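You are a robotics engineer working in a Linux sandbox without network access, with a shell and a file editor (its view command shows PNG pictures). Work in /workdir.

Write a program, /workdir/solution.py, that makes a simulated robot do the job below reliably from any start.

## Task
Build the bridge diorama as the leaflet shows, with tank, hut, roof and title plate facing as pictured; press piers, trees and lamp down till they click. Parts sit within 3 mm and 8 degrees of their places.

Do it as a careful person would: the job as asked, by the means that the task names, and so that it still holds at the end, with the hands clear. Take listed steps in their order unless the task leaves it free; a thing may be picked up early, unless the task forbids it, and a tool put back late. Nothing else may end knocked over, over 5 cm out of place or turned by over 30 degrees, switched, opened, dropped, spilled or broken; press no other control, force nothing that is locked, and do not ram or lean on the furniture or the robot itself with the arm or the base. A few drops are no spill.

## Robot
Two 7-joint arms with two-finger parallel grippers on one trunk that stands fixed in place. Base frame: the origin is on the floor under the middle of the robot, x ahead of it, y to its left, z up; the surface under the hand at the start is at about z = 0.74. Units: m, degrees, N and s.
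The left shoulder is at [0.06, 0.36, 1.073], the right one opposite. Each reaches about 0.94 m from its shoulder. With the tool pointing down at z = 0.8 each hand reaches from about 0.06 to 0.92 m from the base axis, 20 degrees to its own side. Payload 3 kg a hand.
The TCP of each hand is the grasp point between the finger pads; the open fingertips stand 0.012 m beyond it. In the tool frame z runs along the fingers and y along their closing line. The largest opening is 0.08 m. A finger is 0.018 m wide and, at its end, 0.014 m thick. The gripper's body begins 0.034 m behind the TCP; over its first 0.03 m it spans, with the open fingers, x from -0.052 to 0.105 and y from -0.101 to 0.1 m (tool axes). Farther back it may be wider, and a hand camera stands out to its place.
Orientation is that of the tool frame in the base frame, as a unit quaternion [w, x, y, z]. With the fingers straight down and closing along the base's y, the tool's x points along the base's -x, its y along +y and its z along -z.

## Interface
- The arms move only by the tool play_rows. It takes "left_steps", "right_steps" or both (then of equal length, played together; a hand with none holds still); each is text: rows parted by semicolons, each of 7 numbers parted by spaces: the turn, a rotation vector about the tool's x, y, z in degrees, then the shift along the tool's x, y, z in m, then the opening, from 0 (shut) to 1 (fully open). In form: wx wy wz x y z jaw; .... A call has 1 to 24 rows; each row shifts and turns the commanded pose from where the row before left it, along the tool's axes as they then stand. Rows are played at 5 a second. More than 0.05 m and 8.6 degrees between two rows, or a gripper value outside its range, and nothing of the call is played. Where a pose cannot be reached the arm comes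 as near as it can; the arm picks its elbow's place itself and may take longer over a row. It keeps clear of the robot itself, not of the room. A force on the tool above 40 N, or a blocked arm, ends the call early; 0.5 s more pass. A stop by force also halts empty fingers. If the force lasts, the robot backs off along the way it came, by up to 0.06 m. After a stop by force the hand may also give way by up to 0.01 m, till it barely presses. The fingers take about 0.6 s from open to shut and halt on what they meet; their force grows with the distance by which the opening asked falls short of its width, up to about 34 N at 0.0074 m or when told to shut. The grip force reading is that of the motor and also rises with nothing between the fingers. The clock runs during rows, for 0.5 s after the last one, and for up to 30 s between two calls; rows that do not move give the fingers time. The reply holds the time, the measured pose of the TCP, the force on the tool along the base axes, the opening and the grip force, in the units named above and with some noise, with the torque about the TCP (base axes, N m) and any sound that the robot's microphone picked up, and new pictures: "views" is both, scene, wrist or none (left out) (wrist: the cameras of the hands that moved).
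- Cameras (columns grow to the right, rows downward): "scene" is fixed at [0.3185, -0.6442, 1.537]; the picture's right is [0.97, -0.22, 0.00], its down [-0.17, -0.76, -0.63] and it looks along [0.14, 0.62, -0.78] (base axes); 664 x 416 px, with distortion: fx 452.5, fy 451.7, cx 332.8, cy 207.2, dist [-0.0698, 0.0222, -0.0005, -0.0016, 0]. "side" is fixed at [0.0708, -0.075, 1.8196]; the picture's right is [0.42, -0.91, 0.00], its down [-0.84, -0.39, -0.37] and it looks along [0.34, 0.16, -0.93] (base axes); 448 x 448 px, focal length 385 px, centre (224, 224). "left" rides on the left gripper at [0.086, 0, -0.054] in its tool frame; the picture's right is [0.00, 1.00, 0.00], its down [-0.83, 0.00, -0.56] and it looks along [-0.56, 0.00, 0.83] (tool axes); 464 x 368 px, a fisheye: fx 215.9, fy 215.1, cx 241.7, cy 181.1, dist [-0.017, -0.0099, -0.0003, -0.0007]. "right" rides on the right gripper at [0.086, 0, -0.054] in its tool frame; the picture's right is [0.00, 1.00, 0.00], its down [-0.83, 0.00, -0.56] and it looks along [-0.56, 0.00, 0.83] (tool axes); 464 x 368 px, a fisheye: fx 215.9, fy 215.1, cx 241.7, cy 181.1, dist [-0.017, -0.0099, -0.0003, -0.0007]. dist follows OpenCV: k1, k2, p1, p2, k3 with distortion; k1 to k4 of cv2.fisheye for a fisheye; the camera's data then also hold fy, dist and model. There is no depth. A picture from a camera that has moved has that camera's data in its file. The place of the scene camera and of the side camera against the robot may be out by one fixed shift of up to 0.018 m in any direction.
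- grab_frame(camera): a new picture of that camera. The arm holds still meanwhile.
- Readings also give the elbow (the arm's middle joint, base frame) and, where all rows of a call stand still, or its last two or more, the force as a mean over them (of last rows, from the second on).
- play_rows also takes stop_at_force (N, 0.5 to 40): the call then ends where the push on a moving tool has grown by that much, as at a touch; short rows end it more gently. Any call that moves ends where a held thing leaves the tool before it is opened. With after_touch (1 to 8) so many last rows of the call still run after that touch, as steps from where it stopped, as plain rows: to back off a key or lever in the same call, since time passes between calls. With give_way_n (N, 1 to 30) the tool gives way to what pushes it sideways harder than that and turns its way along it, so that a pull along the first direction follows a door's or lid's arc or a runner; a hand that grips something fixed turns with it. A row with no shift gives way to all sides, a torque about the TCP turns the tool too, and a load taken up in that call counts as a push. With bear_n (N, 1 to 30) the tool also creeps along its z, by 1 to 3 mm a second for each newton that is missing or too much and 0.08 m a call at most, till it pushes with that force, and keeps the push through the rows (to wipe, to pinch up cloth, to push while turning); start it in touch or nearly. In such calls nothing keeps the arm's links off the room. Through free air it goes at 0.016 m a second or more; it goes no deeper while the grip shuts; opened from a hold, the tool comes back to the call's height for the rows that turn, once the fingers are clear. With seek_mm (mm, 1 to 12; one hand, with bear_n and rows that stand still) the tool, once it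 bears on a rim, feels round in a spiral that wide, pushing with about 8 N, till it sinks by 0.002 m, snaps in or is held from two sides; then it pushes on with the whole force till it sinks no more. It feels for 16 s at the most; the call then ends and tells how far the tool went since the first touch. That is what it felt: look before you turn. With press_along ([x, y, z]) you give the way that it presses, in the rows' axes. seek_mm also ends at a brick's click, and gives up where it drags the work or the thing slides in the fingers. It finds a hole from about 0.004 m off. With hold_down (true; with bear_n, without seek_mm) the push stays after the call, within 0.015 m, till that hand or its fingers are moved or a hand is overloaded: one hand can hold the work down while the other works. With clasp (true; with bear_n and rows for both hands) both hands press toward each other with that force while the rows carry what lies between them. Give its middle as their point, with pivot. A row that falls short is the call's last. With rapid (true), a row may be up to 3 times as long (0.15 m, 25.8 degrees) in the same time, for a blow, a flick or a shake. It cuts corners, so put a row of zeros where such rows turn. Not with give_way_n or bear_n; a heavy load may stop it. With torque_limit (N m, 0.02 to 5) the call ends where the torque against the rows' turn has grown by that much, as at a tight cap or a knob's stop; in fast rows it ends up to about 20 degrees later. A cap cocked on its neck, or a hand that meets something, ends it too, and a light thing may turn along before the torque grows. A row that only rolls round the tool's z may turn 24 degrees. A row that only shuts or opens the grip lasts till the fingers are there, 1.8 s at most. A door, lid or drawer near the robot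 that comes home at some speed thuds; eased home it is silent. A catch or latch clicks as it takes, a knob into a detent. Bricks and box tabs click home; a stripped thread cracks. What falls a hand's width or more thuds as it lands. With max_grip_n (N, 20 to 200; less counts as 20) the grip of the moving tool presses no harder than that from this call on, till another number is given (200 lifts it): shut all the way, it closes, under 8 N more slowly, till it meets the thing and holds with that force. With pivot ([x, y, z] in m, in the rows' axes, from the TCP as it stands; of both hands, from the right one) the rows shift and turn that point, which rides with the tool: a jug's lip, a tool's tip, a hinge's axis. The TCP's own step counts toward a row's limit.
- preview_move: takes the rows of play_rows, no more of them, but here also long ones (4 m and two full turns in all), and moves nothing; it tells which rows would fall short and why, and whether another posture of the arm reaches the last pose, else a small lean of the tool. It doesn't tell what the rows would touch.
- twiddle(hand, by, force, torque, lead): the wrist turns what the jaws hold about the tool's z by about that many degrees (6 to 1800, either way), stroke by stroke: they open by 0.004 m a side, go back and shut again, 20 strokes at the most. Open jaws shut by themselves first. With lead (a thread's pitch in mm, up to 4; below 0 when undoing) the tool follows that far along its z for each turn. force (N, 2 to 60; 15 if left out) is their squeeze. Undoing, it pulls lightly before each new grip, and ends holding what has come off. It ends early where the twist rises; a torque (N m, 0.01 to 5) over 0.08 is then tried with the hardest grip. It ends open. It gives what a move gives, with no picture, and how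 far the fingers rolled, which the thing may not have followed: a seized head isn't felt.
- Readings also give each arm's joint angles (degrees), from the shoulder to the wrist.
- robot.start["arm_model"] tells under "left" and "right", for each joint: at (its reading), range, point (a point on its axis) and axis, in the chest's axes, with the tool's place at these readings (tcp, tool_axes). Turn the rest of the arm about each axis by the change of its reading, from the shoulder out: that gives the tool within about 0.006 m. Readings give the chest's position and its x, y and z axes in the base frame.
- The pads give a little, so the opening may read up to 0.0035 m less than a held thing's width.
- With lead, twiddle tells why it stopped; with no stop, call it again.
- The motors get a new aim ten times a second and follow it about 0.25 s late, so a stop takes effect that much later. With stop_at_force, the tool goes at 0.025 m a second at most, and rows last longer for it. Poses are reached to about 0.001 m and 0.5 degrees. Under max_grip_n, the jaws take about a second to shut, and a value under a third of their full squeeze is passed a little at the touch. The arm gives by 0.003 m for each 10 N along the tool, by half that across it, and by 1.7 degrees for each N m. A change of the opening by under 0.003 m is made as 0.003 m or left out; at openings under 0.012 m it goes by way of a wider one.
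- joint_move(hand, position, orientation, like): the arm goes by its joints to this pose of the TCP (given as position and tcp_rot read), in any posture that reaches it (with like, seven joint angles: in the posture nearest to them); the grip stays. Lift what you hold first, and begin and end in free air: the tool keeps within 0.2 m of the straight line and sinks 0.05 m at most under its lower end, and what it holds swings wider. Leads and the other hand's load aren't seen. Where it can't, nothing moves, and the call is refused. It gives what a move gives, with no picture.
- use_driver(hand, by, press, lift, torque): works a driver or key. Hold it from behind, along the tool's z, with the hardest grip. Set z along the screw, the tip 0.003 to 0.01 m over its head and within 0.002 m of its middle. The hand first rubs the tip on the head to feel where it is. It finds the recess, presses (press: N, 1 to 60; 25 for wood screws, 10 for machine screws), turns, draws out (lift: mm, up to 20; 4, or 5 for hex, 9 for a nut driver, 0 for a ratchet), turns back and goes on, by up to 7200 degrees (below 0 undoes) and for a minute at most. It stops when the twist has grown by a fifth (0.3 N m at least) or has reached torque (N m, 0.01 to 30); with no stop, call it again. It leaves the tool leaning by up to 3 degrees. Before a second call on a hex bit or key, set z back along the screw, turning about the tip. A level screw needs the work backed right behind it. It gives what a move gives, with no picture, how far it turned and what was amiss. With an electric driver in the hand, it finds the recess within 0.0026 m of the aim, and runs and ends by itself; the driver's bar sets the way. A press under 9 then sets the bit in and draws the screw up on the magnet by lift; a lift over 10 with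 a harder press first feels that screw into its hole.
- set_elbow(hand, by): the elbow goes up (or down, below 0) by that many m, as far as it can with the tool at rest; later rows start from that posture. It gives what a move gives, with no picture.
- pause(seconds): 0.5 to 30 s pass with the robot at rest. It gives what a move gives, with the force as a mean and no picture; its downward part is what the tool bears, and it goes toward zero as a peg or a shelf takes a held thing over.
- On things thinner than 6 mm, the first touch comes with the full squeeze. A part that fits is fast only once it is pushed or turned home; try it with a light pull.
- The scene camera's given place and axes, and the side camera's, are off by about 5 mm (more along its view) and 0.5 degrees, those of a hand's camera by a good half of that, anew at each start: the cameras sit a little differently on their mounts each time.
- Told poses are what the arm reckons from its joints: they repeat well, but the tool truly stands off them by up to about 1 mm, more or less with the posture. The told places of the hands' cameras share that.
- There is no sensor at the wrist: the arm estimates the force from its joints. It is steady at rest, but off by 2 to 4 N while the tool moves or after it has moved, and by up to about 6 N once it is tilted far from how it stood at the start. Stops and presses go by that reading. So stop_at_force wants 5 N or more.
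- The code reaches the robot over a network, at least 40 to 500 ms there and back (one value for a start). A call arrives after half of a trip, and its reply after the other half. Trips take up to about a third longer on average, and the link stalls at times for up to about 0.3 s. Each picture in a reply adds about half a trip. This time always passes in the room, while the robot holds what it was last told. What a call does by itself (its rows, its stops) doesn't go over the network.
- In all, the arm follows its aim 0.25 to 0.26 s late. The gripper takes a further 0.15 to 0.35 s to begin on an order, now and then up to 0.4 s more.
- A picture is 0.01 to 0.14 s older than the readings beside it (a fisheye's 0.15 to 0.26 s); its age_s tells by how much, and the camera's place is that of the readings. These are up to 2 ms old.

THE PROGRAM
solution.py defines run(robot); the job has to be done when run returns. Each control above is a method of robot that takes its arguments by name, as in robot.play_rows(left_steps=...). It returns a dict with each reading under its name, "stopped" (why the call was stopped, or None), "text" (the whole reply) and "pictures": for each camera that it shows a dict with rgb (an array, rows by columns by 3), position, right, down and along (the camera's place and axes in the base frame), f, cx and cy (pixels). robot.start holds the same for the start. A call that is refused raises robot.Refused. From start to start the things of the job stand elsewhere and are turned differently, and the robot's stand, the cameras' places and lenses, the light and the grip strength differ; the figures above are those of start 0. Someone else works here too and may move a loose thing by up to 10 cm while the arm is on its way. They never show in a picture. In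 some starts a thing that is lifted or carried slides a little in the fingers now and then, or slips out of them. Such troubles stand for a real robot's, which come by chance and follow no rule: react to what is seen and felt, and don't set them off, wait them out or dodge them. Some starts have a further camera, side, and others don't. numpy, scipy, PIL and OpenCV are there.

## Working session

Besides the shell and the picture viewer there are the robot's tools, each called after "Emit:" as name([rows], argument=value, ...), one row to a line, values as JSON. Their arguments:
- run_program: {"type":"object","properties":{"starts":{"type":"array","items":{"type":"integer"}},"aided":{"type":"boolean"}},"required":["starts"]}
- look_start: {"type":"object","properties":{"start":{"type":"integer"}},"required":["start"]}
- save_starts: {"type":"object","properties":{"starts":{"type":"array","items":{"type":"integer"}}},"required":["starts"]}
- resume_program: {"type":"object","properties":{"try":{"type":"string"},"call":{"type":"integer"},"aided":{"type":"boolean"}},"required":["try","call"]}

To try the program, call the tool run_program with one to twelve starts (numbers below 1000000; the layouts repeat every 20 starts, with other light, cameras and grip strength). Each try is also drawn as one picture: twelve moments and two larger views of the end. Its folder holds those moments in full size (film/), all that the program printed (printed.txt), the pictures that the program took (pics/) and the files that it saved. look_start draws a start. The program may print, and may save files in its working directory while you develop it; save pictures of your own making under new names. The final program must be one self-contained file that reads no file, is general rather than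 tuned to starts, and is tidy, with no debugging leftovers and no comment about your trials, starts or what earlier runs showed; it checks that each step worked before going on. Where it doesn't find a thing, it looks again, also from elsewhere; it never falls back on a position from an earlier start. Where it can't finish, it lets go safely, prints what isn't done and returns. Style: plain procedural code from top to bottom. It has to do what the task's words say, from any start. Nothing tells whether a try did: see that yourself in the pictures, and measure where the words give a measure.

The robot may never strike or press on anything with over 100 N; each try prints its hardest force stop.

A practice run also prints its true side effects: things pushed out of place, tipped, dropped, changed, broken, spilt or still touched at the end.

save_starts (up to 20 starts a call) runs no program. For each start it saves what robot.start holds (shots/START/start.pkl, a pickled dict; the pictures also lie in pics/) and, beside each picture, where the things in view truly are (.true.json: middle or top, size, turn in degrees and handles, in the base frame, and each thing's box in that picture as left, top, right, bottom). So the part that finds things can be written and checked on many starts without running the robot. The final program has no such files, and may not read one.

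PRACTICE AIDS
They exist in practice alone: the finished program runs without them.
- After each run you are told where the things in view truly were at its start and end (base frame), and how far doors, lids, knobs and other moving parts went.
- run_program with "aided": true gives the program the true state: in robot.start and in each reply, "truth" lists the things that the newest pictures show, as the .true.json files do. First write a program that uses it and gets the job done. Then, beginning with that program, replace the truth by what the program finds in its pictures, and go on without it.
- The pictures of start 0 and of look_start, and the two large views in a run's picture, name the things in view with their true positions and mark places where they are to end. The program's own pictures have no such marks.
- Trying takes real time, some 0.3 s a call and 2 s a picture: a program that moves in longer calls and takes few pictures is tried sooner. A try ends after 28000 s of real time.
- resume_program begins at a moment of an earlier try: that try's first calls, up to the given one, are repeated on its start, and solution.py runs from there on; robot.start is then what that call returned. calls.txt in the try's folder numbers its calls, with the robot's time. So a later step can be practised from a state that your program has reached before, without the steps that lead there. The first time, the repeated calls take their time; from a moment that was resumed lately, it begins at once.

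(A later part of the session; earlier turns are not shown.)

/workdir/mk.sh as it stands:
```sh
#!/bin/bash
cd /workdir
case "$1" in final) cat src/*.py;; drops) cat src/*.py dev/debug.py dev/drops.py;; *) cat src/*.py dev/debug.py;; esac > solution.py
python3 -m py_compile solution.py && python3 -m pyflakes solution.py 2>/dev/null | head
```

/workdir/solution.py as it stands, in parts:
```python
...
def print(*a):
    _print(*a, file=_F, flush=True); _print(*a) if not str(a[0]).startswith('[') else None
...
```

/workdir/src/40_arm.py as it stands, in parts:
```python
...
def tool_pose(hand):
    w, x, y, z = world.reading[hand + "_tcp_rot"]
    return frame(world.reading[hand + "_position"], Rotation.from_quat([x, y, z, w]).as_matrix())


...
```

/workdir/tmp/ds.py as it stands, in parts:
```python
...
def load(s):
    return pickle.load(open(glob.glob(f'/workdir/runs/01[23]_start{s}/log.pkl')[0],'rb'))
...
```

```bash
cd /workdir; ./mk.sh final; wc -l solution.py; grep -n -i "truth\|debug\|open(\|pickle\|trial\|start [0-9]\|run [0-9]" solution.py; grep -n "^\s*#" solution.py | cut -c1-150; cat runs/033_start86/printed.txt | head; tail -3 runs/033_start86/calls.txt | cut -c1-200; ls runs/033_start86/film; cp solution.py tmp/final_v1.py
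```

```text
2124 solution.py
28:# ---------------------------------------------------------------- geometry
152:# ---------------------------------------------------------------- the kit
154:# Warmth, greenness and log brightness against the table; spread of hue and of brightness.
245:# The materials that a thing is recognised by.
251:# The ways that a thing usually rests on the table.
253:# Turns that leave a part the same, and those that leave it only nearly the same.
257:# Further turns about its middle that leave a part nearly the same, and may have happened if it fell.
261:# Plank joints and lettering: the edges (y, z) of the band that bears them and the strokes' places along x.
266:# The leaflet's steps: each part with its place on the base (mm), facing as its model does.
271:# Parts that bear the next one, which could not sit right without them.
273:# Parts with which the diorama grows tall enough to stand in the hand's way.
276:# ---------------------------------------------------------------- pictures
375:# ---------------------------------------------------------------- fitting models to edges
377:# How far a fit may be expected to shift (m) and turn (rad) a thing, along and about three axes.
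475:# ---------------------------------------------------------------- finding things
478:# Heights (mm) of what a part can lie flat on: the table, the water, the rims in it, the banks.
846:# ---------------------------------------------------------------- arm kinematics and clearance
953:# ---------------------------------------------------------------- moving
1121:# ---------------------------------------------------------------- looking
1125:# Bearing, slants and distance of the views by which the cameras are calibrated.
1380:# ---------------------------------------------------------------- planning
1422:# Points (mm) round which a part can be pinched to get it out of an awkward place or attitude.
1742:# ---------------------------------------------------------------- handling
1746:# A part that stops higher than this (mm) over its seat stands on a rim.
1748:# Where to try a part next (mm), along the camera's line of sight and across it.
1980:# ---------------------------------------------------------------- the job
1983:# A fit to pictures that show next to nothing of a thing fails with a numerical error.
Setback: the pier has slipped out of the fingers.
Setback: the pier has slipped out of the fingers.
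Setback: the pier has slipped out of the fingers.
Setback: the pier has slipped out of the fingers.
Setback: the tree has slipped out of the fingers.
The diorama is built.
689 1093.7 s play_rows
690 1093.8 s grab_frame
691 1107.7 s joint_move
00_0s.png
01_45s.png
02_68s.png
03_139s.png
04_197s.png
05_276s.png
06_355s.png
07_497s.png
08_682s.png
09_886s.png
10_990s.png
11_1108s.png
```

Emit:
run_program(starts=[100,101,102,103,104,105,106,107,108,109])

```text
start 100: the program ran to its end; ended at 811 s after 510 calls; force stops 0; side effects: none; picture: runs/034_start100/film.png
truly, at the start (base frame, m): diorama base middle [0.466, 0.149, 0.765], turned -93.0 degrees; bridge truss middle [0.638, 0.405, 0.757], turned -76.0 degrees; bridge truss middle [0.524, 0.446, 0.757], turned -92.0 degrees; bridge deck middle [0.441, 0.447, 0.745], turned -94.0 degrees; guard hut middle [0.282, 0.052, 0.757], turned -152.0 degrees; hut roof middle [0.645, -0.266, 0.751], turned -112.0 degrees; title plate middle [0.355, -0.346, 0.749], turned -151.0 degrees; forest green model middle [0.354, -0.264, 0.757], turned 169.0 degrees; bridge pier middle [0.346, 0.399, 0.75], turned -168.0 degrees; model tree middle [0.596, -0.17, 0.753], turned 140.0 degrees; bridge pier middle [0.31, 0.524, 0.75], turned 150.0 degrees; model tree middle [0.406, -0.165, 0.753], turned -90.0 degrees; model street lamp middle [0.342, -0.098, 0.748], turned 74.0 degrees; blue retail carton middle [0.856, -0.253, 0.815], turned -92.0 degrees; blue retail carton middle [0.856, -0.25, 0.765], turned -88.0 degrees; diorama leaflet middle [0.762, 0.089, 0.873], turned -90.0 degrees
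truly, at the end (base frame, m): diorama base middle [0.466, 0.15, 0.765], turned -93.0 degrees; bridge truss middle [0.502, 0.148, 0.791], turned 87.0 degrees; bridge truss middle [0.43, 0.151, 0.791], turned 87.0 degrees; bridge deck middle [0.466, 0.149, 0.78], turned -92.0 degrees; guard hut middle [0.517, 0.027, 0.799], turned -93.0 degrees; hut roof middle [0.517, 0.028, 0.82], turned -93.0 degrees; title plate middle [0.394, 0.153, 0.763], turned -93.0 degrees; forest green model middle [0.466, 0.142, 0.798], turned -93.0 degrees; bridge pier middle [0.468, 0.19, 0.767], turned -93.0 degrees; model tree middle [0.53, 0.269, 0.822], turned -3.0 degrees; bridge pier middle [0.464, 0.11, 0.767], turned -93.0 degrees; model tree middle [0.415, 0.26, 0.822], turned 57.0 degrees; model street lamp middle [0.415, 0.05, 0.816], turned 40.0 degrees
truly, parts that move: green gift box lid flap turns from 90 (shut) to 0 (open) degrees: 0 at the start, 0 to 0 on the way, 0 at the end; green gift box lid turns from 90 (shut) to 0 (open) degrees: 0 at the start, 0 to 0 on the way, 0 at the end; green gift box left lid wing turns from 90 (shut) to 0 (open) degrees: 0 at the start, 0 to 0 on the way, 0 at the end; green gift box right lid wing turns from 90 (shut) to 0 (open) degrees: 0 at the start, 0 to 0 on the way, 0 at the end
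The diorama is built.

start 101: the program ran to its end; ended at 1234 s after 651 calls; force stops 0; side effects: none; picture: runs/034_start101/film.png
truly, at the start (base frame, m): diorama base middle [0.578, 0.083, 0.765], turned 8.0 degrees; bridge truss middle [0.672, 0.353, 0.757], turned -71.0 degrees; bridge truss middle [0.793, 0.326, 0.757], turned -76.0 degrees; bridge deck middle [0.596, 0.31, 0.745], turned -93.0 degrees; guard hut middle [0.535, -0.438, 0.757], turned 139.0 degrees; hut roof middle [0.488, -0.189, 0.751], turned -168.0 degrees; title plate middle [0.518, -0.354, 0.749], turned 80.0 degrees; forest green model middle [0.856, -0.367, 0.757], turned -130.0 degrees; bridge pier middle [0.49, 0.4, 0.75], turned 165.0 degrees; model tree middle [0.571, -0.106, 0.753], turned -166.0 degrees; bridge pier middle [0.503, 0.253, 0.75], turned -84.0 degrees; model tree middle [0.738, -0.247, 0.753], turned 111.0 degrees; model street lamp middle [0.442, -0.362, 0.748], turned 139.0 degrees; diorama leaflet middle [0.918, -0.014, 0.873], turned -88.0 degrees; blue retail carton middle [1.006, -0.403, 0.815], turned -92.0 degrees
truly, at the end (base frame, m): diorama base middle [0.578, 0.084, 0.765], turned 8.0 degrees; bridge truss middle [0.572, 0.12, 0.791], turned 8.0 degrees; bridge truss middle [0.583, 0.048, 0.791], turned -172.0 degrees; bridge deck middle [0.578, 0.083, 0.78], turned -172.0 degrees; guard hut middle [0.689, 0.157, 0.799], turned 8.0 degrees; hut roof middle [0.689, 0.156, 0.82], turned -172.0 degrees; title plate middle [0.588, 0.012, 0.763], turned 8.0 degrees; forest green model middle [0.585, 0.085, 0.798], turned 8.0 degrees; bridge pier middle [0.618, 0.089, 0.767], turned 8.0 degrees; model tree middle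 [0.479, 0.013, 0.822], turned 38.0 degrees; bridge pier middle [0.538, 0.078, 0.767], turned 8.0 degrees; model tree middle [0.449, 0.124, 0.822], turned 69.0 degrees; model street lamp middle [0.685, 0.052, 0.816], turned 29.0 degrees
truly, parts that move: green gift box lid flap turns from 90 (shut) to 0 (open) degrees: 0 at the start, 0 to 0 on the way, 0 at the end; green gift box lid turns from 90 (shut) to 0 (open) degrees: 0 at the start, 0 to 0 on the way, 0 at the end; green gift box right lid wing turns from 90 (shut) to 0 (open) degrees: 0 at the start, 0 to 0 on the way, 0 at the end; green gift box left lid wing turns from 90 (shut) to 0 (open) degrees: 0 at the start, 0 to 0 on the way, 0 at the end
Setback: the plate has slipped out of the fingers.
Setback: the hut has slipped out of the fingers.
Setback: the hut has slipped out of the fingers.
The diorama is built.

start 102: the program ran to its end; ended at 856 s after 524 calls; force stops 0; side effects: none; picture: runs/034_start102/film.png
truly, at the start (base frame, m): diorama base middle [0.561, 0.15, 0.765], turned -90.0 degrees; bridge truss middle [0.648, 0.454, 0.757], turned -90.0 degrees; bridge truss middle [0.736, 0.439, 0.757], turned -96.0 degrees; bridge deck middle [0.525, 0.412, 0.745], turned 172.0 degrees; guard hut middle [0.715, -0.164, 0.757], turned 81.0 degrees; hut roof middle [0.73, -0.088, 0.751], turned -73.0 degrees; title plate middle [0.545, -0.186, 0.749], turned 106.0 degrees; forest green model middle [0.427, -0.341, 0.757], turned -67.0 degrees; bridge pier middle [0.705, 0.204, 0.75], turned -29.0 degrees; model tree middle [0.5, -0.076, 0.753], turned 71.0 degrees; bridge pier middle [0.414, 0.277, 0.75], turned 123.0 degrees; model tree middle [0.41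, -0.092, 0.753], turned -14.0 degrees; model street lamp middle [0.763, -0.331, 0.748], turned -55.0 degrees; diorama leaflet middle [0.885, 0.193, 0.873], turned -83.0 degrees; blue retail carton middle [0.956, -0.253, 0.815], turned -92.0 degrees; green gift box lid flap middle [0.536, -0.603, 0.741], turned to 0.0 degrees (shut 90.0, open 0.0)
truly, at the end (base frame, m): diorama base middle [0.561, 0.15, 0.765], turned -90.0 degrees; bridge truss middle [0.596, 0.149, 0.791], turned -90.0 degrees; bridge truss middle [0.524, 0.15, 0.791], turned 90.0 degrees; bridge deck middle [0.561, 0.15, 0.78], turned 90.0 degrees; guard hut middle [0.618, 0.03, 0.799], turned -90.0 degrees; hut roof middle [0.618, 0.03, 0.82], turned -90.0 degrees; title plate middle [0.488, 0.149, 0.763], turned -90.0 degrees; forest green model middle [0.561, 0.141, 0.798], turned -90.0 degrees; bridge pier middle [0.561, 0.19, 0.767], turned -90.0 degrees; model tree middle [0.504, 0.258, 0.822], turned 0.0 degrees; bridge pier middle [0.561, 0.11, 0.767], turned -90.0 degrees; model tree middle [0.618, 0.272, 0.822], turned -149.0 degrees; model street lamp middle [0.515, 0.048, 0.816], turned 77.0 degrees
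truly, parts that move: green gift box lid flap turns from 90 (shut) to 0 (open) degrees: 0 at the start, 0 to 0 on the way, 0 at the end; green gift box left lid wing turns from 90 (shut) to 0 (open) degrees: 0 at the start, 0 to 0 on the way, 0 at the end; green gift box lid turns from 90 (shut) to 0 (open) degrees: 0 at the start, 0 to 0 on the way, 0 at the end
The diorama is built.

start 103: the program ran to its end; ended at 844 s after 532 calls; force stops 0; side effects: none; picture: runs/034_start103/film.png
truly, at the start (base frame, m): diorama base middle [0.388, 0.058, 0.765], turned -87.0 degrees; bridge truss middle [0.487, 0.381, 0.757], turned -79.0 degrees; bridge truss middle [0.639, 0.276, 0.757], turned -52.0 degrees; bridge deck middle [0.404, 0.338, 0.745], turned 91.0 degrees; guard hut middle [0.321, -0.178, 0.757], turned 87.0 degrees; hut roof middle [0.613, -0.327, 0.751], turned 159.0 degrees; title plate middle [0.241, -0.034, 0.749], turned 64.0 degrees; forest green model middle [0.455, -0.502, 0.757], turned -142.0 degrees; bridge pier middle [0.298, 0.498, 0.75], turned 26.0 degrees; model tree middle [0.372, -0.249, 0.753], turned 9.0 degrees; bridge pier middle [0.276, 0.349, 0.75], turned -128.0 degrees; model tree middle [0.347, -0.378, 0.753], turned 38.0 degrees; model street lamp middle [0.241, -0.143, 0.748], turned 119.0 degrees; diorama leaflet middle [0.673, -0.04, 0.873], turned -92.0 degrees; blue retail carton middle [0.806, -0.353, 0.815], turned -92.0 degrees; blue retail carton middle [0.806, -0.35, 0.765], turned -88.0 degrees
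truly, at the end (base frame, m): diorama base middle [0.388, 0.058, 0.765], turned -87.0 degrees; bridge truss middle [0.352, 0.056, 0.791], turned -87.0 degrees; bridge truss middle [0.425, 0.06, 0.791], turned 93.0 degrees; bridge deck middle [0.389, 0.058, 0.78], turned 92.0 degrees; guard hut middle [0.451, -0.059, 0.799], turned -87.0 degrees; hut roof middle [0.451, -0.059, 0.82], turned -87.0 degrees; title plate middle [0.316, 0.055, 0.763], turned -87.0 degrees; forest green model middle [0.389, 0.051, 0.798], turned -88.0 degrees; bridge pier middle [0.39, 0.018, 0.767], turned 93.0 degrees; model tree middle [0.327, 0.163, 0.822], turned -132.0 degrees; bridge pier middle [0.386, 0.098, 0.767], turned -87.0 degrees; model tree middle [0.44, 0.183, 0.822], turned -130.0 degrees; model street lamp middle [0.347, -0.046, 0.816], turned -170.0 degrees
truly, parts that move: green gift box lid flap turns from 90 (shut) to 0 (open) degrees: 0 at the start, 0 to 0 on the way, 0 at the end; green gift box right lid wing turns from 90 (shut) to 0 (open) degrees: 0 at the start, 0 to 0 on the way, 0 at the end; green gift box lid turns from 90 (shut) to 0 (open) degrees: 0 at the start, 0 to 0 on the way, 0 at the end; green gift box left lid wing turns from 90 (shut) to 0 (open) degrees: 0 at the start, 0 to 0 on the way, 0 at the end
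The diorama is built.

start 104: the program ran to its end; ended at 905 s after 581 calls; force stops 0; side effects: none; picture: runs/034_start104/film.png
truly, at the start (base frame, m): diorama base middle [0.575, 0.097, 0.765], turned 91.0 degrees; bridge truss middle [0.572, 0.384, 0.757], turned -89.0 degrees; bridge truss middle [0.795, 0.322, 0.757], turned -93.0 degrees; bridge deck middle [0.475, 0.48, 0.745], turned 47.0 degrees; guard hut middle [0.794, -0.274, 0.757], turned -56.0 degrees; hut roof middle [0.72, -0.297, 0.751], turned 0.0 degrees; title plate middle [0.454, -0.118, 0.749], turned -41.0 degrees; forest green model middle [0.638, -0.316, 0.757], turned 71.0 degrees; bridge pier middle [0.401, 0.258, 0.75], turned -3.0 degrees; model tree middle [0.475, -0.457, 0.753], turned 131.0 degrees; bridge pier middle [0.427, 0.084, 0.75], turned 169.0 degrees; model tree middle [0.593, -0.135, 0.753], turned 40.0 degrees; model street lamp middle [0.499, -0.225, 0.748], turned 145.0 degrees; diorama leaflet middle [0.803, 0.018, 0.873], turned -88.0 degrees; blue retail carton middle [0.956, -0.353, 0.815], turned -92.0 degrees; blue retail carton middle [0.956, -0.35, 0.765], turned -88.0 degrees
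truly, at the end (base frame, m): diorama base middle [0.605, 0.138, 0.765], turned 92.0 degrees; bridge truss middle [0.569, 0.137, 0.791], turned -88.0 degrees; bridge truss middle [0.641, 0.14, 0.791], turned -88.0 degrees; bridge deck middle [0.604, 0.138, 0.78], turned -88.0 degrees; guard hut middle [0.544, 0.257, 0.799], turned 92.0 degrees; hut roof middle [0.545, 0.257, 0.82], turned -88.0 degrees; title plate middle [0.677, 0.141, 0.763], turned 92.0 degrees; forest green model middle [0.603, 0.146, 0.798], turned 92.0 degrees; bridge pier middle [0.604, 0.178, 0.767], turned 92.0 degrees; model tree middle [0.551, 0.015, 0.822], turned 32.0 degrees; bridge pier middle [0.606, 0.098, 0.767], turned -88.0 degrees; model tree middle [0.664, 0.032, 0.822], turned -28.0 degrees; model street lamp middle [0.648, 0.242, 0.816], turned 45.0 degrees
truly, parts that move: green gift box lid flap turns from 90 (shut) to 0 (open) degrees: 0 at the start, 0 to 0 on the way, 0 at the end; green gift box lid turns from 90 (shut) to 0 (open) degrees: 0 at the start, 0 to 0 on the way, 0 at the end; green gift box right lid wing turns from 90 (shut) to 0 (open) degrees: 0 at the start, 0 to 0 on the way, 0 at the end
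The diorama is built.

start 105: the program ran to its end; ended at 968 s after 624 calls; force stops 0; side effects: none; picture: runs/034_start105/film.png
truly, at the start (base frame, m): diorama base middle [0.609, 0.101, 0.765], turned -90.0 degrees; bridge truss middle [0.68, 0.36, 0.757], turned -110.0 degrees; bridge truss middle [0.732, 0.421, 0.757], turned -89.0 degrees; bridge deck middle [0.551, 0.422, 0.745], turned -102.0 degrees; guard hut middle [0.914, -0.135, 0.757], turned 94.0 degrees; hut roof middle [0.664, -0.117, 0.751], turned 110.0 degrees; title plate middle [0.457, -0.072, 0.749], turned 120.0 degrees; forest green model middle [0.501, -0.226, 0.757], turned -167.0 degrees; bridge pier middle [0.541, 0.303, 0.75], turned -92.0 degrees; model tree middle [0.49, -0.362, 0.753], turned 48.0 degrees; bridge pier middle [0.447, 0.443, 0.75], turned 129.0 degrees; model tree middle [0.675, -0.208, 0.753], turned -31.0 degrees; model street lamp middle [0.789, -0.189, 0.748], turned 127.0 degrees; diorama leaflet middle [0.912, 0.144, 0.873], turned -106.0 degrees; yellow flock jar middle [0.986, 0.42, 0.776], turned -74.0 degrees
truly, at the end (base frame, m): diorama base middle [0.654, 0.083, 0.765], turned -90.0 degrees; bridge truss middle [0.69, 0.083, 0.791], turned -90.0 degrees; bridge truss middle [0.618, 0.082, 0.791], turned -90.0 degrees; bridge deck middle [0.654, 0.082, 0.78], turned -90.0 degrees; guard hut middle [0.711, -0.038, 0.799], turned -90.0 degrees; hut roof middle [0.711, -0.038, 0.82], turned 90.0 degrees; title plate middle [0.582, 0.083, 0.763], turned -90.0 degrees; forest green model middle [0.654, 0.075, 0.798], turned -90.0 degrees; bridge pier middle [0.654, 0.123, 0.767], turned -90.0 degrees; model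 tree middle [0.712, 0.205, 0.822], turned 60.0 degrees; bridge pier middle [0.654, 0.043, 0.767], turned -90.0 degrees; model tree middle [0.598, 0.191, 0.822], turned 119.0 degrees; model street lamp middle [0.608, -0.019, 0.816], turned 169.0 degrees
truly, parts that move: green gift box lid flap turns from 90 (shut) to 0 (open) degrees: 0 at the start, 0 to 0 on the way, 0 at the end; green gift box lid turns from 90 (shut) to 0 (open) degrees: 0 at the start, 0 to 0 on the way, 0 at the end; green gift box left lid wing turns from 90 (shut) to 0 (open) degrees: 0 at the start, 0 to 0 on the way, 0 at the end
Setback: the hut has slipped out of the fingers.
The diorama is built.

start 106: the program ran to its end; ended at 872 s after 545 calls; force stops 0; side effects: none; picture: runs/034_start106/film.png
truly, at the start (base frame, m): diorama base middle [0.377, 0.144, 0.765], turned 91.0 degrees; bridge truss middle [0.492, 0.504, 0.757], turned -80.0 degrees; bridge truss middle [0.541, 0.376, 0.757], turned -87.0 degrees; bridge deck middle [0.621, 0.478, 0.745], turned -92.0 degrees; guard hut middle [0.504, -0.321, 0.757], turned -13.0 degrees; hut roof middle [0.439, -0.125, 0.751], turned -80.0 degrees; title plate middle [0.374, -0.102, 0.749], turned -77.0 degrees; forest green model middle [0.578, -0.223, 0.757], turned -37.0 degrees; bridge pier middle [0.407, 0.402, 0.75], turned 5.0 degrees; model tree middle [0.573, -0.097, 0.753], turned -89.0 degrees; bridge pier middle [0.282, 0.52, 0.75], turned 128.0 degrees; model tree middle [0.349, -0.297, 0.753], turned 92.0 degrees; model street lamp middle [0.354, -0.195, 0.748], turned 156.0 degrees; blue retail carton middle [0.806, -0.253, 0.815], turned -92.0 degrees; blue retail carton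 middle [0.806, -0.25, 0.765], turned -88.0 degrees; diorama leaflet middle [0.724, 0.107, 0.873], turned -89.0 degrees
truly, at the end (base frame, m): diorama base middle [0.377, 0.144, 0.765], turned 91.0 degrees; bridge truss middle [0.413, 0.144, 0.791], turned -89.0 degrees; bridge truss middle [0.341, 0.143, 0.791], turned -89.0 degrees; bridge deck middle [0.377, 0.144, 0.78], turned -89.0 degrees; guard hut middle [0.318, 0.263, 0.799], turned 91.0 degrees; hut roof middle [0.318, 0.263, 0.82], turned 91.0 degrees; title plate middle [0.449, 0.144, 0.763], turned 91.0 degrees; forest green model middle [0.377, 0.151, 0.798], turned 91.0 degrees; bridge pier middle [0.377, 0.104, 0.767], turned -89.0 degrees; model tree middle [0.434, 0.036, 0.822], turned -30.0 degrees; bridge pier middle [0.376, 0.184, 0.767], turned -89.0 degrees; model tree middle [0.32, 0.021, 0.822], turned -119.0 degrees; model street lamp middle [0.422, 0.246, 0.816], turned 160.0 degrees
truly, parts that move: green gift box lid flap turns from 90 (shut) to 0 (open) degrees: 0 at the start, 0 to 0 on the way, 0 at the end; green gift box lid turns from 90 (shut) to 0 (open) degrees: 0 at the start, 0 to 0 on the way, 0 at the end; green gift box right lid wing turns from 90 (shut) to 0 (open) degrees: 0 at the start, 0 to 0 on the way, 0 at the end; green gift box left lid wing turns from 90 (shut) to 0 (open) degrees: 0 at the start, 0 to 0 on the way, 0 at the end
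The diorama is built.

start 107: the program ran to its end; ended at 1005 s after 605 calls; force stops 0; side effects: none; picture: runs/034_start107/film.png
truly, at the start (base frame, m): diorama base middle [0.466, 0.115, 0.765], turned -90.0 degrees; bridge truss middle [0.487, 0.458, 0.757], turned -99.0 degrees; bridge truss middle [0.573, 0.393, 0.757], turned -82.0 degrees; bridge deck middle [0.347, 0.503, 0.745], turned -23.0 degrees; guard hut middle [0.365, -0.134, 0.757], turned 16.0 degrees; hut roof middle [0.379, -0.249, 0.751], turned 103.0 degrees; title plate middle [0.37, -0.19, 0.749], turned 5.0 degrees; forest green model middle [0.537, -0.359, 0.757], turned -148.0 degrees; bridge pier middle [0.373, 0.377, 0.75], turned 179.0 degrees; model tree middle [0.612, -0.064, 0.753], turned -73.0 degrees; bridge pier middle [0.309, 0.121, 0.75], turned 111.0 degrees; model tree middle [0.583, -0.222, 0.753], turned 68.0 degrees; model street lamp middle [0.365, -0.324, 0.748], turned -26.0 degrees; diorama leaflet middle [0.774, 0.068, 0.873], turned -91.0 degrees; blue retail carton middle [0.856, -0.303, 0.815], turned -92.0 degrees; blue retail carton middle [0.856, -0.3, 0.765], turned -88.0 degrees
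truly, at the end (base frame, m): diorama base middle [0.466, 0.115, 0.765], turned -90.0 degrees; bridge truss middle [0.429, 0.116, 0.791], turned 90.0 degrees; bridge truss middle [0.502, 0.115, 0.791], turned -90.0 degrees; bridge deck middle [0.466, 0.116, 0.78], turned -90.0 degrees; guard hut middle [0.523, -0.005, 0.799], turned -90.0 degrees; hut roof middle [0.523, -0.005, 0.82], turned 90.0 degrees; title plate middle [0.393, 0.116, 0.763], turned -90.0 degrees; forest green model middle [0.466, 0.108, 0.798], turned -90.0 degrees; bridge pier middle [0.466, 0.075, 0.767], turned 90.0 degrees; model tree middle [0.41, 0.223, 0.822], turned -120.0 degrees; bridge pier middle [0.466, 0.155, 0.767], turned -90.0 degrees; model tree middle [0.524, 0.237, 0.822], turned 45.0 degrees; model street lamp middle [0.419, 0.013, 0.816], turned -179.0 degrees
truly, parts that move: green gift box lid flap turns from 90 (shut) to 0 (open) degrees: 0 at the start, 0 to 0 on the way, 0 at the end; green gift box lid turns from 90 (shut) to 0 (open) degrees: 0 at the start, 0 to 0 on the way, 0 at the end; green gift box left lid wing turns from 90 (shut) to 0 (open) degrees: 0 at the start, 0 to 0 on the way, 0 at the end
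Setback: the pier has slipped out of the fingers.
Setback: the tree has slipped out of the fingers.
The diorama is built.

start 108: the program ran to its end; ended at 742 s after 478 calls; force stops 0; side effects: none; picture: runs/034_start108/film.png
truly, at the start (base frame, m): diorama base middle [0.529, 0.013, 0.765], turned -107.0 degrees; bridge truss middle [0.6, 0.402, 0.757], turned -82.0 degrees; bridge truss middle [0.721, 0.369, 0.757], turned -62.0 degrees; bridge deck middle [0.491, 0.441, 0.745], turned 87.0 degrees; guard hut middle [0.358, -0.071, 0.757], turned 161.0 degrees; hut roof middle [0.373, -0.215, 0.751], turned 101.0 degrees; title plate middle [0.556, -0.279, 0.749], turned 120.0 degrees; forest green model middle [0.493, -0.461, 0.757], turned 127.0 degrees; bridge pier middle [0.361, 0.29, 0.75], turned -167.0 degrees; model tree middle [0.67, -0.383, 0.753], turned 67.0 degrees; bridge pier middle [0.379, 0.403, 0.75], turned -54.0 degrees; model tree middle [0.464, -0.287, 0.753], turned -121.0 degrees; model street lamp middle [0.636, -0.2, 0.748], turned -8.0 degrees; diorama leaflet middle [0.805, 0.037, 0.873], turned -85.0 degrees
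truly, at the end (base frame, m): diorama base middle [0.529, 0.013, 0.765], turned -107.0 degrees; bridge truss middle [0.495, 0.023, 0.791], turned -107.0 degrees; bridge truss middle [0.564, 0.003, 0.791], turned 73.0 degrees; bridge deck middle [0.53, 0.013, 0.78], turned 73.0 degrees; guard hut middle [0.548, -0.119, 0.799], turned -107.0 degrees; hut roof middle [0.548, -0.119, 0.82], turned 73.0 degrees; title plate middle [0.46, 0.035, 0.763], turned -107.0 degrees; forest green model middle [0.527, 0.006, 0.798], turned -107.0 degrees; bridge pier middle [0.541, 0.051, 0.767], turned 73.0 degrees; model tree middle [0.621, 0.112, 0.822], turned 132.0 degrees; bridge pier middle [0.518, -0.025, 0.767], turned 73.0 degrees; model tree middle [0.508, 0.133, 0.822], turned 162.0 degrees; model street lamp middle [0.455, -0.071, 0.816], turned 71.0 degrees
truly, parts that move: green gift box lid flap turns from 90 (shut) to 0 (open) degrees: 0 at the start, 0 to 0 on the way, 0 at the end; green gift box lid turns from 90 (shut) to 0 (open) degrees: 0 at the start, 0 to 0 on the way, 0 at the end; green gift box left lid wing turns from 90 (shut) to 0 (open) degrees: 0 at the start, 0 to 0 on the way, 0 at the end; green gift box right lid wing turns from 90 (shut) to 0 (open) degrees: 0 at the start, 0 to 0 on the way, 0 at the end
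The diorama is built.

start 109: the program ran to its end; ended at 866 s after 527 calls; force stops 0; side effects: none; picture: runs/034_start109/film.png
truly, at the start (base frame, m): diorama base middle [0.588, 0.044, 0.765], turned 89.0 degrees; bridge truss middle [0.558, 0.311, 0.757], turned -96.0 degrees; bridge truss middle [0.654, 0.414, 0.757], turned -120.0 degrees; bridge deck middle [0.451, 0.477, 0.745], turned -157.0 degrees; guard hut middle [0.618, -0.201, 0.757], turned 114.0 degrees; hut roof middle [0.417, 0.008, 0.751], turned -171.0 degrees; title plate middle [0.506, -0.216, 0.749], turned 176.0 degrees; forest green model middle [0.642, -0.35, 0.757], turned 170.0 degrees; bridge pier middle [0.443, 0.315, 0.75], turned 69.0 degrees; model tree middle [0.511, -0.432, 0.753], turned -130.0 degrees; bridge pier middle [0.408, 0.222, 0.75], turned 176.0 degrees; model tree middle [0.681, -0.275, 0.753], turned -15.0 degrees; model street lamp middle [0.678, -0.187, 0.748], turned 81.0 degrees; diorama leaflet middle [0.858, 0.017, 0.873], turned -96.0 degrees
truly, at the end (base frame, m): diorama base middle [0.589, 0.044, 0.765], turned 89.0 degrees; bridge truss middle [0.553, 0.045, 0.791], turned -91.0 degrees; bridge truss middle [0.625, 0.044, 0.791], turned -91.0 degrees; bridge deck middle [0.588, 0.044, 0.78], turned 89.0 degrees; guard hut middle [0.534, 0.165, 0.799], turned 89.0 degrees; hut roof middle [0.534, 0.165, 0.82], turned -91.0 degrees; title plate middle [0.661, 0.043, 0.763], turned 89.0 degrees; forest green model middle [0.589, 0.052, 0.798], turned 89.0 degrees; bridge pier middle [0.589, 0.084, 0.767], turned 89.0 degrees; model tree middle [0.528, -0.077, 0.822], turned 58.0 degrees; bridge pier middle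 [0.588, 0.004, 0.767], turned 89.0 degrees; model tree middle [0.642, -0.065, 0.822], turned 58.0 degrees; model street lamp middle [0.637, 0.145, 0.816], turned -42.0 degrees
truly, parts that move: green gift box lid flap turns from 90 (shut) to 0 (open) degrees: 0 at the start, 0 to 0 on the way, 0 at the end; green gift box lid turns from 90 (shut) to 0 (open) degrees: 0 at the start, 0 to 0 on the way, 0 at the end; green gift box left lid wing turns from 90 (shut) to 0 (open) degrees: 0 at the start, 0 to 0 on the way, 0 at the end
The diorama is built.
```

```bash
cd /workdir; cmp solution.py tmp/final_v1.py && cmp solution.py runs/034_start100/solution.py && echo "same program"; cat > tmp/score34.py <<'EOF'
import numpy as np
# x y z yaw in the reply's order: base truss truss deck hut roof plate tank pier tree pier tree lamp
D={
100:"466 150 765 -93;502 148 791 87;430 151 791 87;466 149 780 -92;517 27 799 -93;517 28 820 -93;394 153 763 -93;466 142 798 -93;468 190 767 -93;530 269 822 -3;464 110 767 -93;415 260 822 57;415 50 816 40",
101:"578 84 765 8;572 120 791 8;583 48 791 -172;578 83 780 -172;689 157 799 8;689 156 820 -172;588 12 763 8;585 85 798 8;618 89 767 8;479 13 822 38;538 78 767 8;449 124 822 69;685 52 816 29",
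102:"561 150 765 -90;596 149 791 -90;524 150 791 90;561 150 780 90;618 30 799 -90;618 30 820 -90;488 149 763 -90;561 141 798 -90;561 190 767 -90;504 258 822 0;561 110 767 -90;618 272 822 -149;515 48 816 77",
103:"388 58 765 -87;352 56 791 -87;425 60 791 93;389 58 780 92;451 -59 799 -87;451 -59 820 -87;316 55 763 -87;389 51 798 -88;390 18 767 93;327 163 822 -132;386 98 767 -87;440 183 822 -130;347 -46 816 -170",
104:"605 138 765 92;569 137 791 -88;641 140 791 -88;604 138 780 -88;544 257 799 92;545 257 820 -88;677 141 763 92;603 146 798 92;604 178 767 92;551 15 822 32;606 98 767 -88;664 32 822 -28;648 242 816 45",
105:"654 83 765 -90;690 83 791 -90;618 82 791 -90;654 82 780 -90;711 -38 799 -90;711 -38 820 90;582 83 763 -90;654 75 798 -90;654 123 767 -90;712 205 822 60;654 43 767 -90;598 191 822 119;608 -19 816 169",
106:"377 144 765 91;413 144 791 -89;341 143 791 -89;377 144 780 -89;318 263 799 91;318 263 820 91;449 144 763 91;377 151 798 91;377 104 767 -89;434 36 822 -30;376 184 767 -89;320 21 822 -119;422 246 816 160",
107:"466 115 765 -90;429 116 791 90;502 115 791 -90;466 116 780 -90;523 -5 799 -90;523 -5 820 90;393 116 763 -90;466 108 798 -90;466 75 767 90;410 223 822 -120;466 155 767 -90;524 237 822 45;419 13 816 -179",
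108:"529 13 765 -107;495 23 791 -107;564 3 791 73;530 13 780 73;548 -119 799 -107;548 -119 820 73;460 35 763 -107;527 6 798 -107;541 51 767 73;621 112 822 132;518 -25 767 73;508 133 822 162;455 -71 816 71",
109:"589 44 765 89;553 45 791 -91;625 44 791 -91;588 44 780 89;534 165 799 89;534 165 820 -91;661 43 763 89;589 52 798 89;589 84 767 89;528 -77 822 58;588 4 767 89;642 -65 822 58;637 145 816 -42"}
K="truss truss deck hut roof plate tank pier tree pier tree lamp".split()
S=dict(truss=([(0,36),(0,-36)],791,180),deck=([(0,0)],780,180),hut=([(120,57)],799,360),roof=([(120,57)],820,180),plate=([(0,-72)],763,360),tank=([(7,0)],798,360),pier=([(40,0),(-40,0)],767,180),tree=([(-108,-56),(-122,58)],822,0),lamp=([(102,-46)],816,0))
for s,t in D.items():
    r=np.array([[float(v) for v in p.split()] for p in t.split(';')]); b=r[0]; a=np.radians(b[3]); R=np.array([[np.cos(a),np.sin(a)],[-np.sin(a),np.cos(a)]])
    out=[];used=set()
    for k,p in zip(K,r[1:]):
        l=R@(p[:2]-b[:2]); seats,z,n=S[k]; seat=min(seats,key=lambda q:np.linalg.norm(l-q)); used.add((k,seat))
        out.append((np.linalg.norm(l-seat),abs(p[2]-z),abs((p[3]-b[3]+n/2)%n-n/2) if n else 0,k))
    w=max(out); print(s,f"seats filled {len(used)}/12; worst offset {w[0]:.1f} mm ({w[3]}); height {max(o[1] for o in out):.0f} mm; turn {max(o[2] for o in out):.0f} deg")
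EOF
python3 tmp/score34.py
```

```text
same program
100 seats filled 12/12; worst offset 1.1 mm (tank); height 0 mm; turn 1 deg
101 seats filled 12/12; worst offset 1.2 mm (roof); height 0 mm; turn 0 deg
102 seats filled 12/12; worst offset 2.0 mm (tank); height 0 mm; turn 0 deg
103 seats filled 12/12; worst offset 1.1 mm (truss); height 0 mm; turn 1 deg
104 seats filled 12/12; worst offset 2.0 mm (tank); height 0 mm; turn 0 deg
105 seats filled 12/12; worst offset 1.0 mm (tank); height 0 mm; turn 0 deg
106 seats filled 12/12; worst offset 1.3 mm (tree); height 0 mm; turn 0 deg
107 seats filled 12/12; worst offset 1.4 mm (plate); height 0 mm; turn 0 deg
108 seats filled 12/12; worst offset 1.1 mm (tree); height 0 mm; turn 0 deg
109 seats filled 12/12; worst offset 1.1 mm (tree); height 0 mm; turn 0 deg
```

View /workdir/runs/034_start104/film.png

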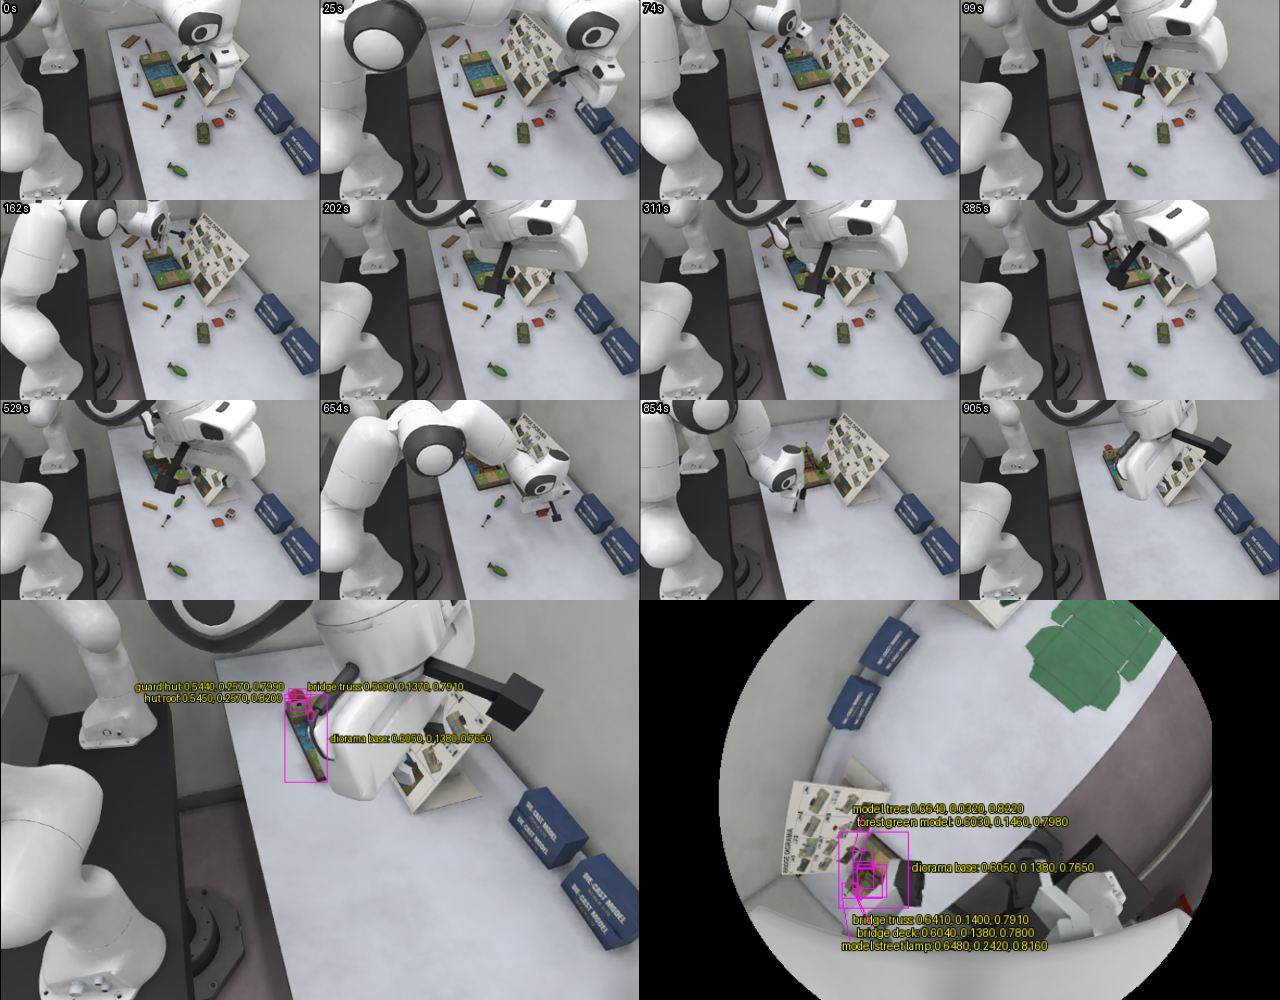

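View /workdir/runs/034_start105/film.png

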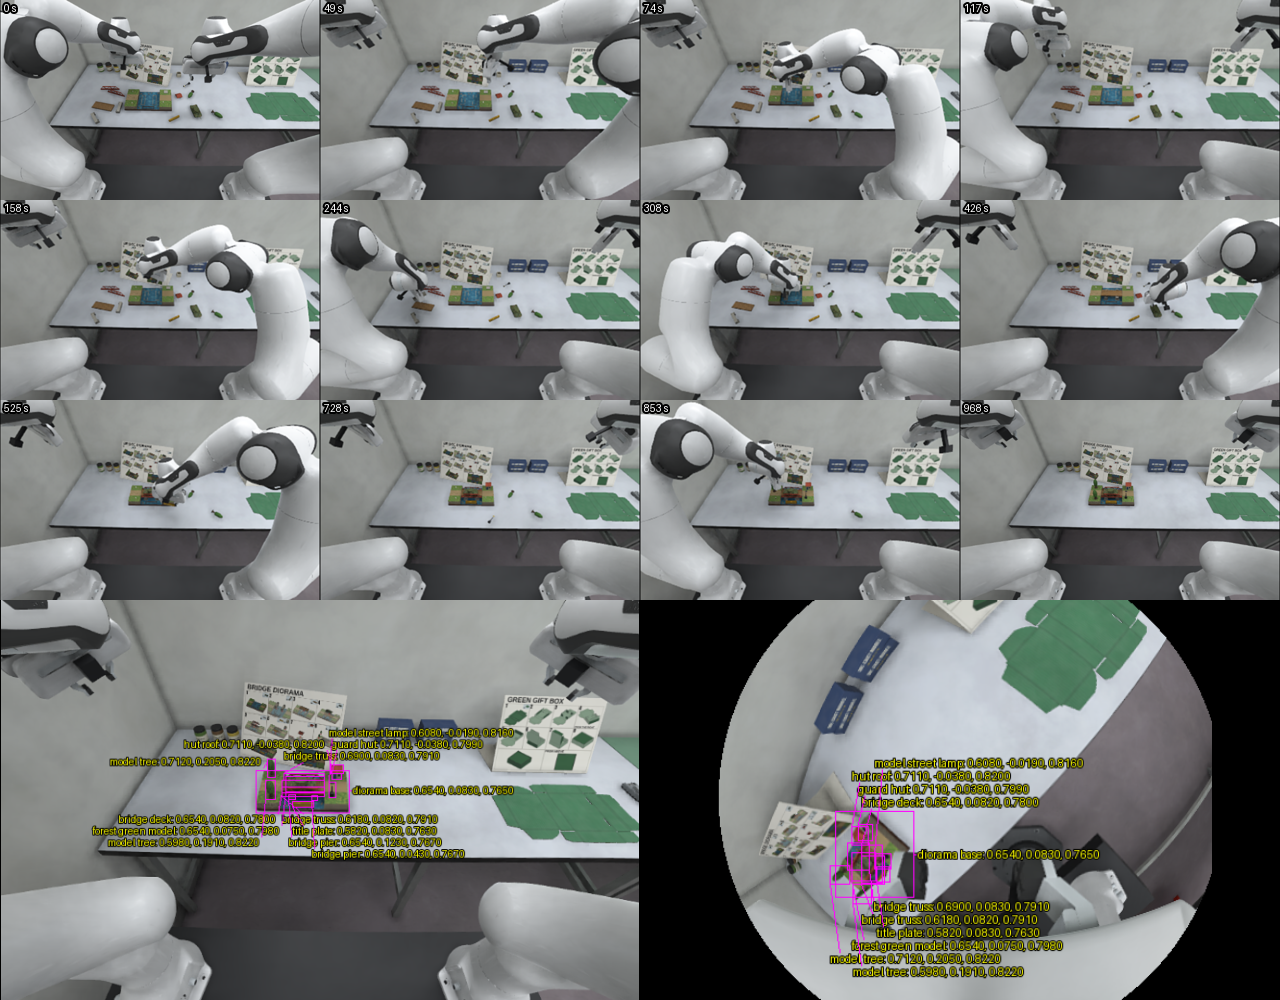

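```bash
cd /workdir; export OMP_NUM_THREADS=1; cat > tmp/t113.py <<'EOF'
import json,glob,numpy as np,cv2,re
src=open('tmp/score34.py').read().split('K="')[0]; exec(src)
def cam(f):
    p=json.load(open(f)); return p,np.array(p['position']),np.array([p['right'],p['down'],p['along']])
def warp(f,target,half,W=500,H=330):
    p,e,A=cam(f); d=target-e; L=np.linalg.norm(d); d/=L; r=np.cross(d,[0,0,1]); r/=np.linalg.norm(r); u=np.cross(d,r)
    gx=(np.arange(W)-W/2)/(W/2)*half; gy=(np.arange(H)-H/2)/(W/2)*half
    P=(target+gx[None,:,None]*r+gy[:,None,None]*u-e)@A.T; a=np.hypot(P[...,0],P[...,1])+1e-9; th=np.arctan2(a,P[...,2])
    rad=th*np.polyval([*p['dist'][::-1],1],th**2); uv=P[...,:2]*(rad/a)[...,None]*[p['f'],p['fy']]+[p['cx'],p['cy']]
    im=cv2.remap(cv2.imread(f[:-5]+'.png'),uv.astype(np.float32),None,cv2.INTER_CUBIC)
    return (255*(im/255)**.7).astype(np.uint8)
tiles=[]
for s,t in D.items():
    b=[float(v) for v in t.split(';')[0].split()]; c=np.array([b[0]/1e3,b[1]/1e3,.785]); a=np.radians(b[3]); front=np.array([np.sin(a),-np.cos(a),0])
    fs=sorted(glob.glob(f'runs/034_start{s}/pics/*.json'),key=lambda f:int(re.findall(r'(\d+)_\w+\.json',f)[0]))[-4:]
    f=max(fs,key=lambda f:(cam(f)[1]-c)@front); im=warp(f,c,.21); cv2.putText(im,str(s),(5,22),0,.8,(0,255,255),2); tiles.append(im)
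tiles+=[np.zeros_like(tiles[0])]*2
cv2.imwrite('tmp/ends34.png',np.vstack([np.hstack(tiles[i:i+3]) for i in range(0,12,3)]))
EOF
python3 tmp/t113.py; ls tmp/*leaf* 2>/dev/null | head; ls runs/034_start100/pics | tail -3
```

```text
tmp/leaf.py
554_left.png
557_left.json
557_left.png
```

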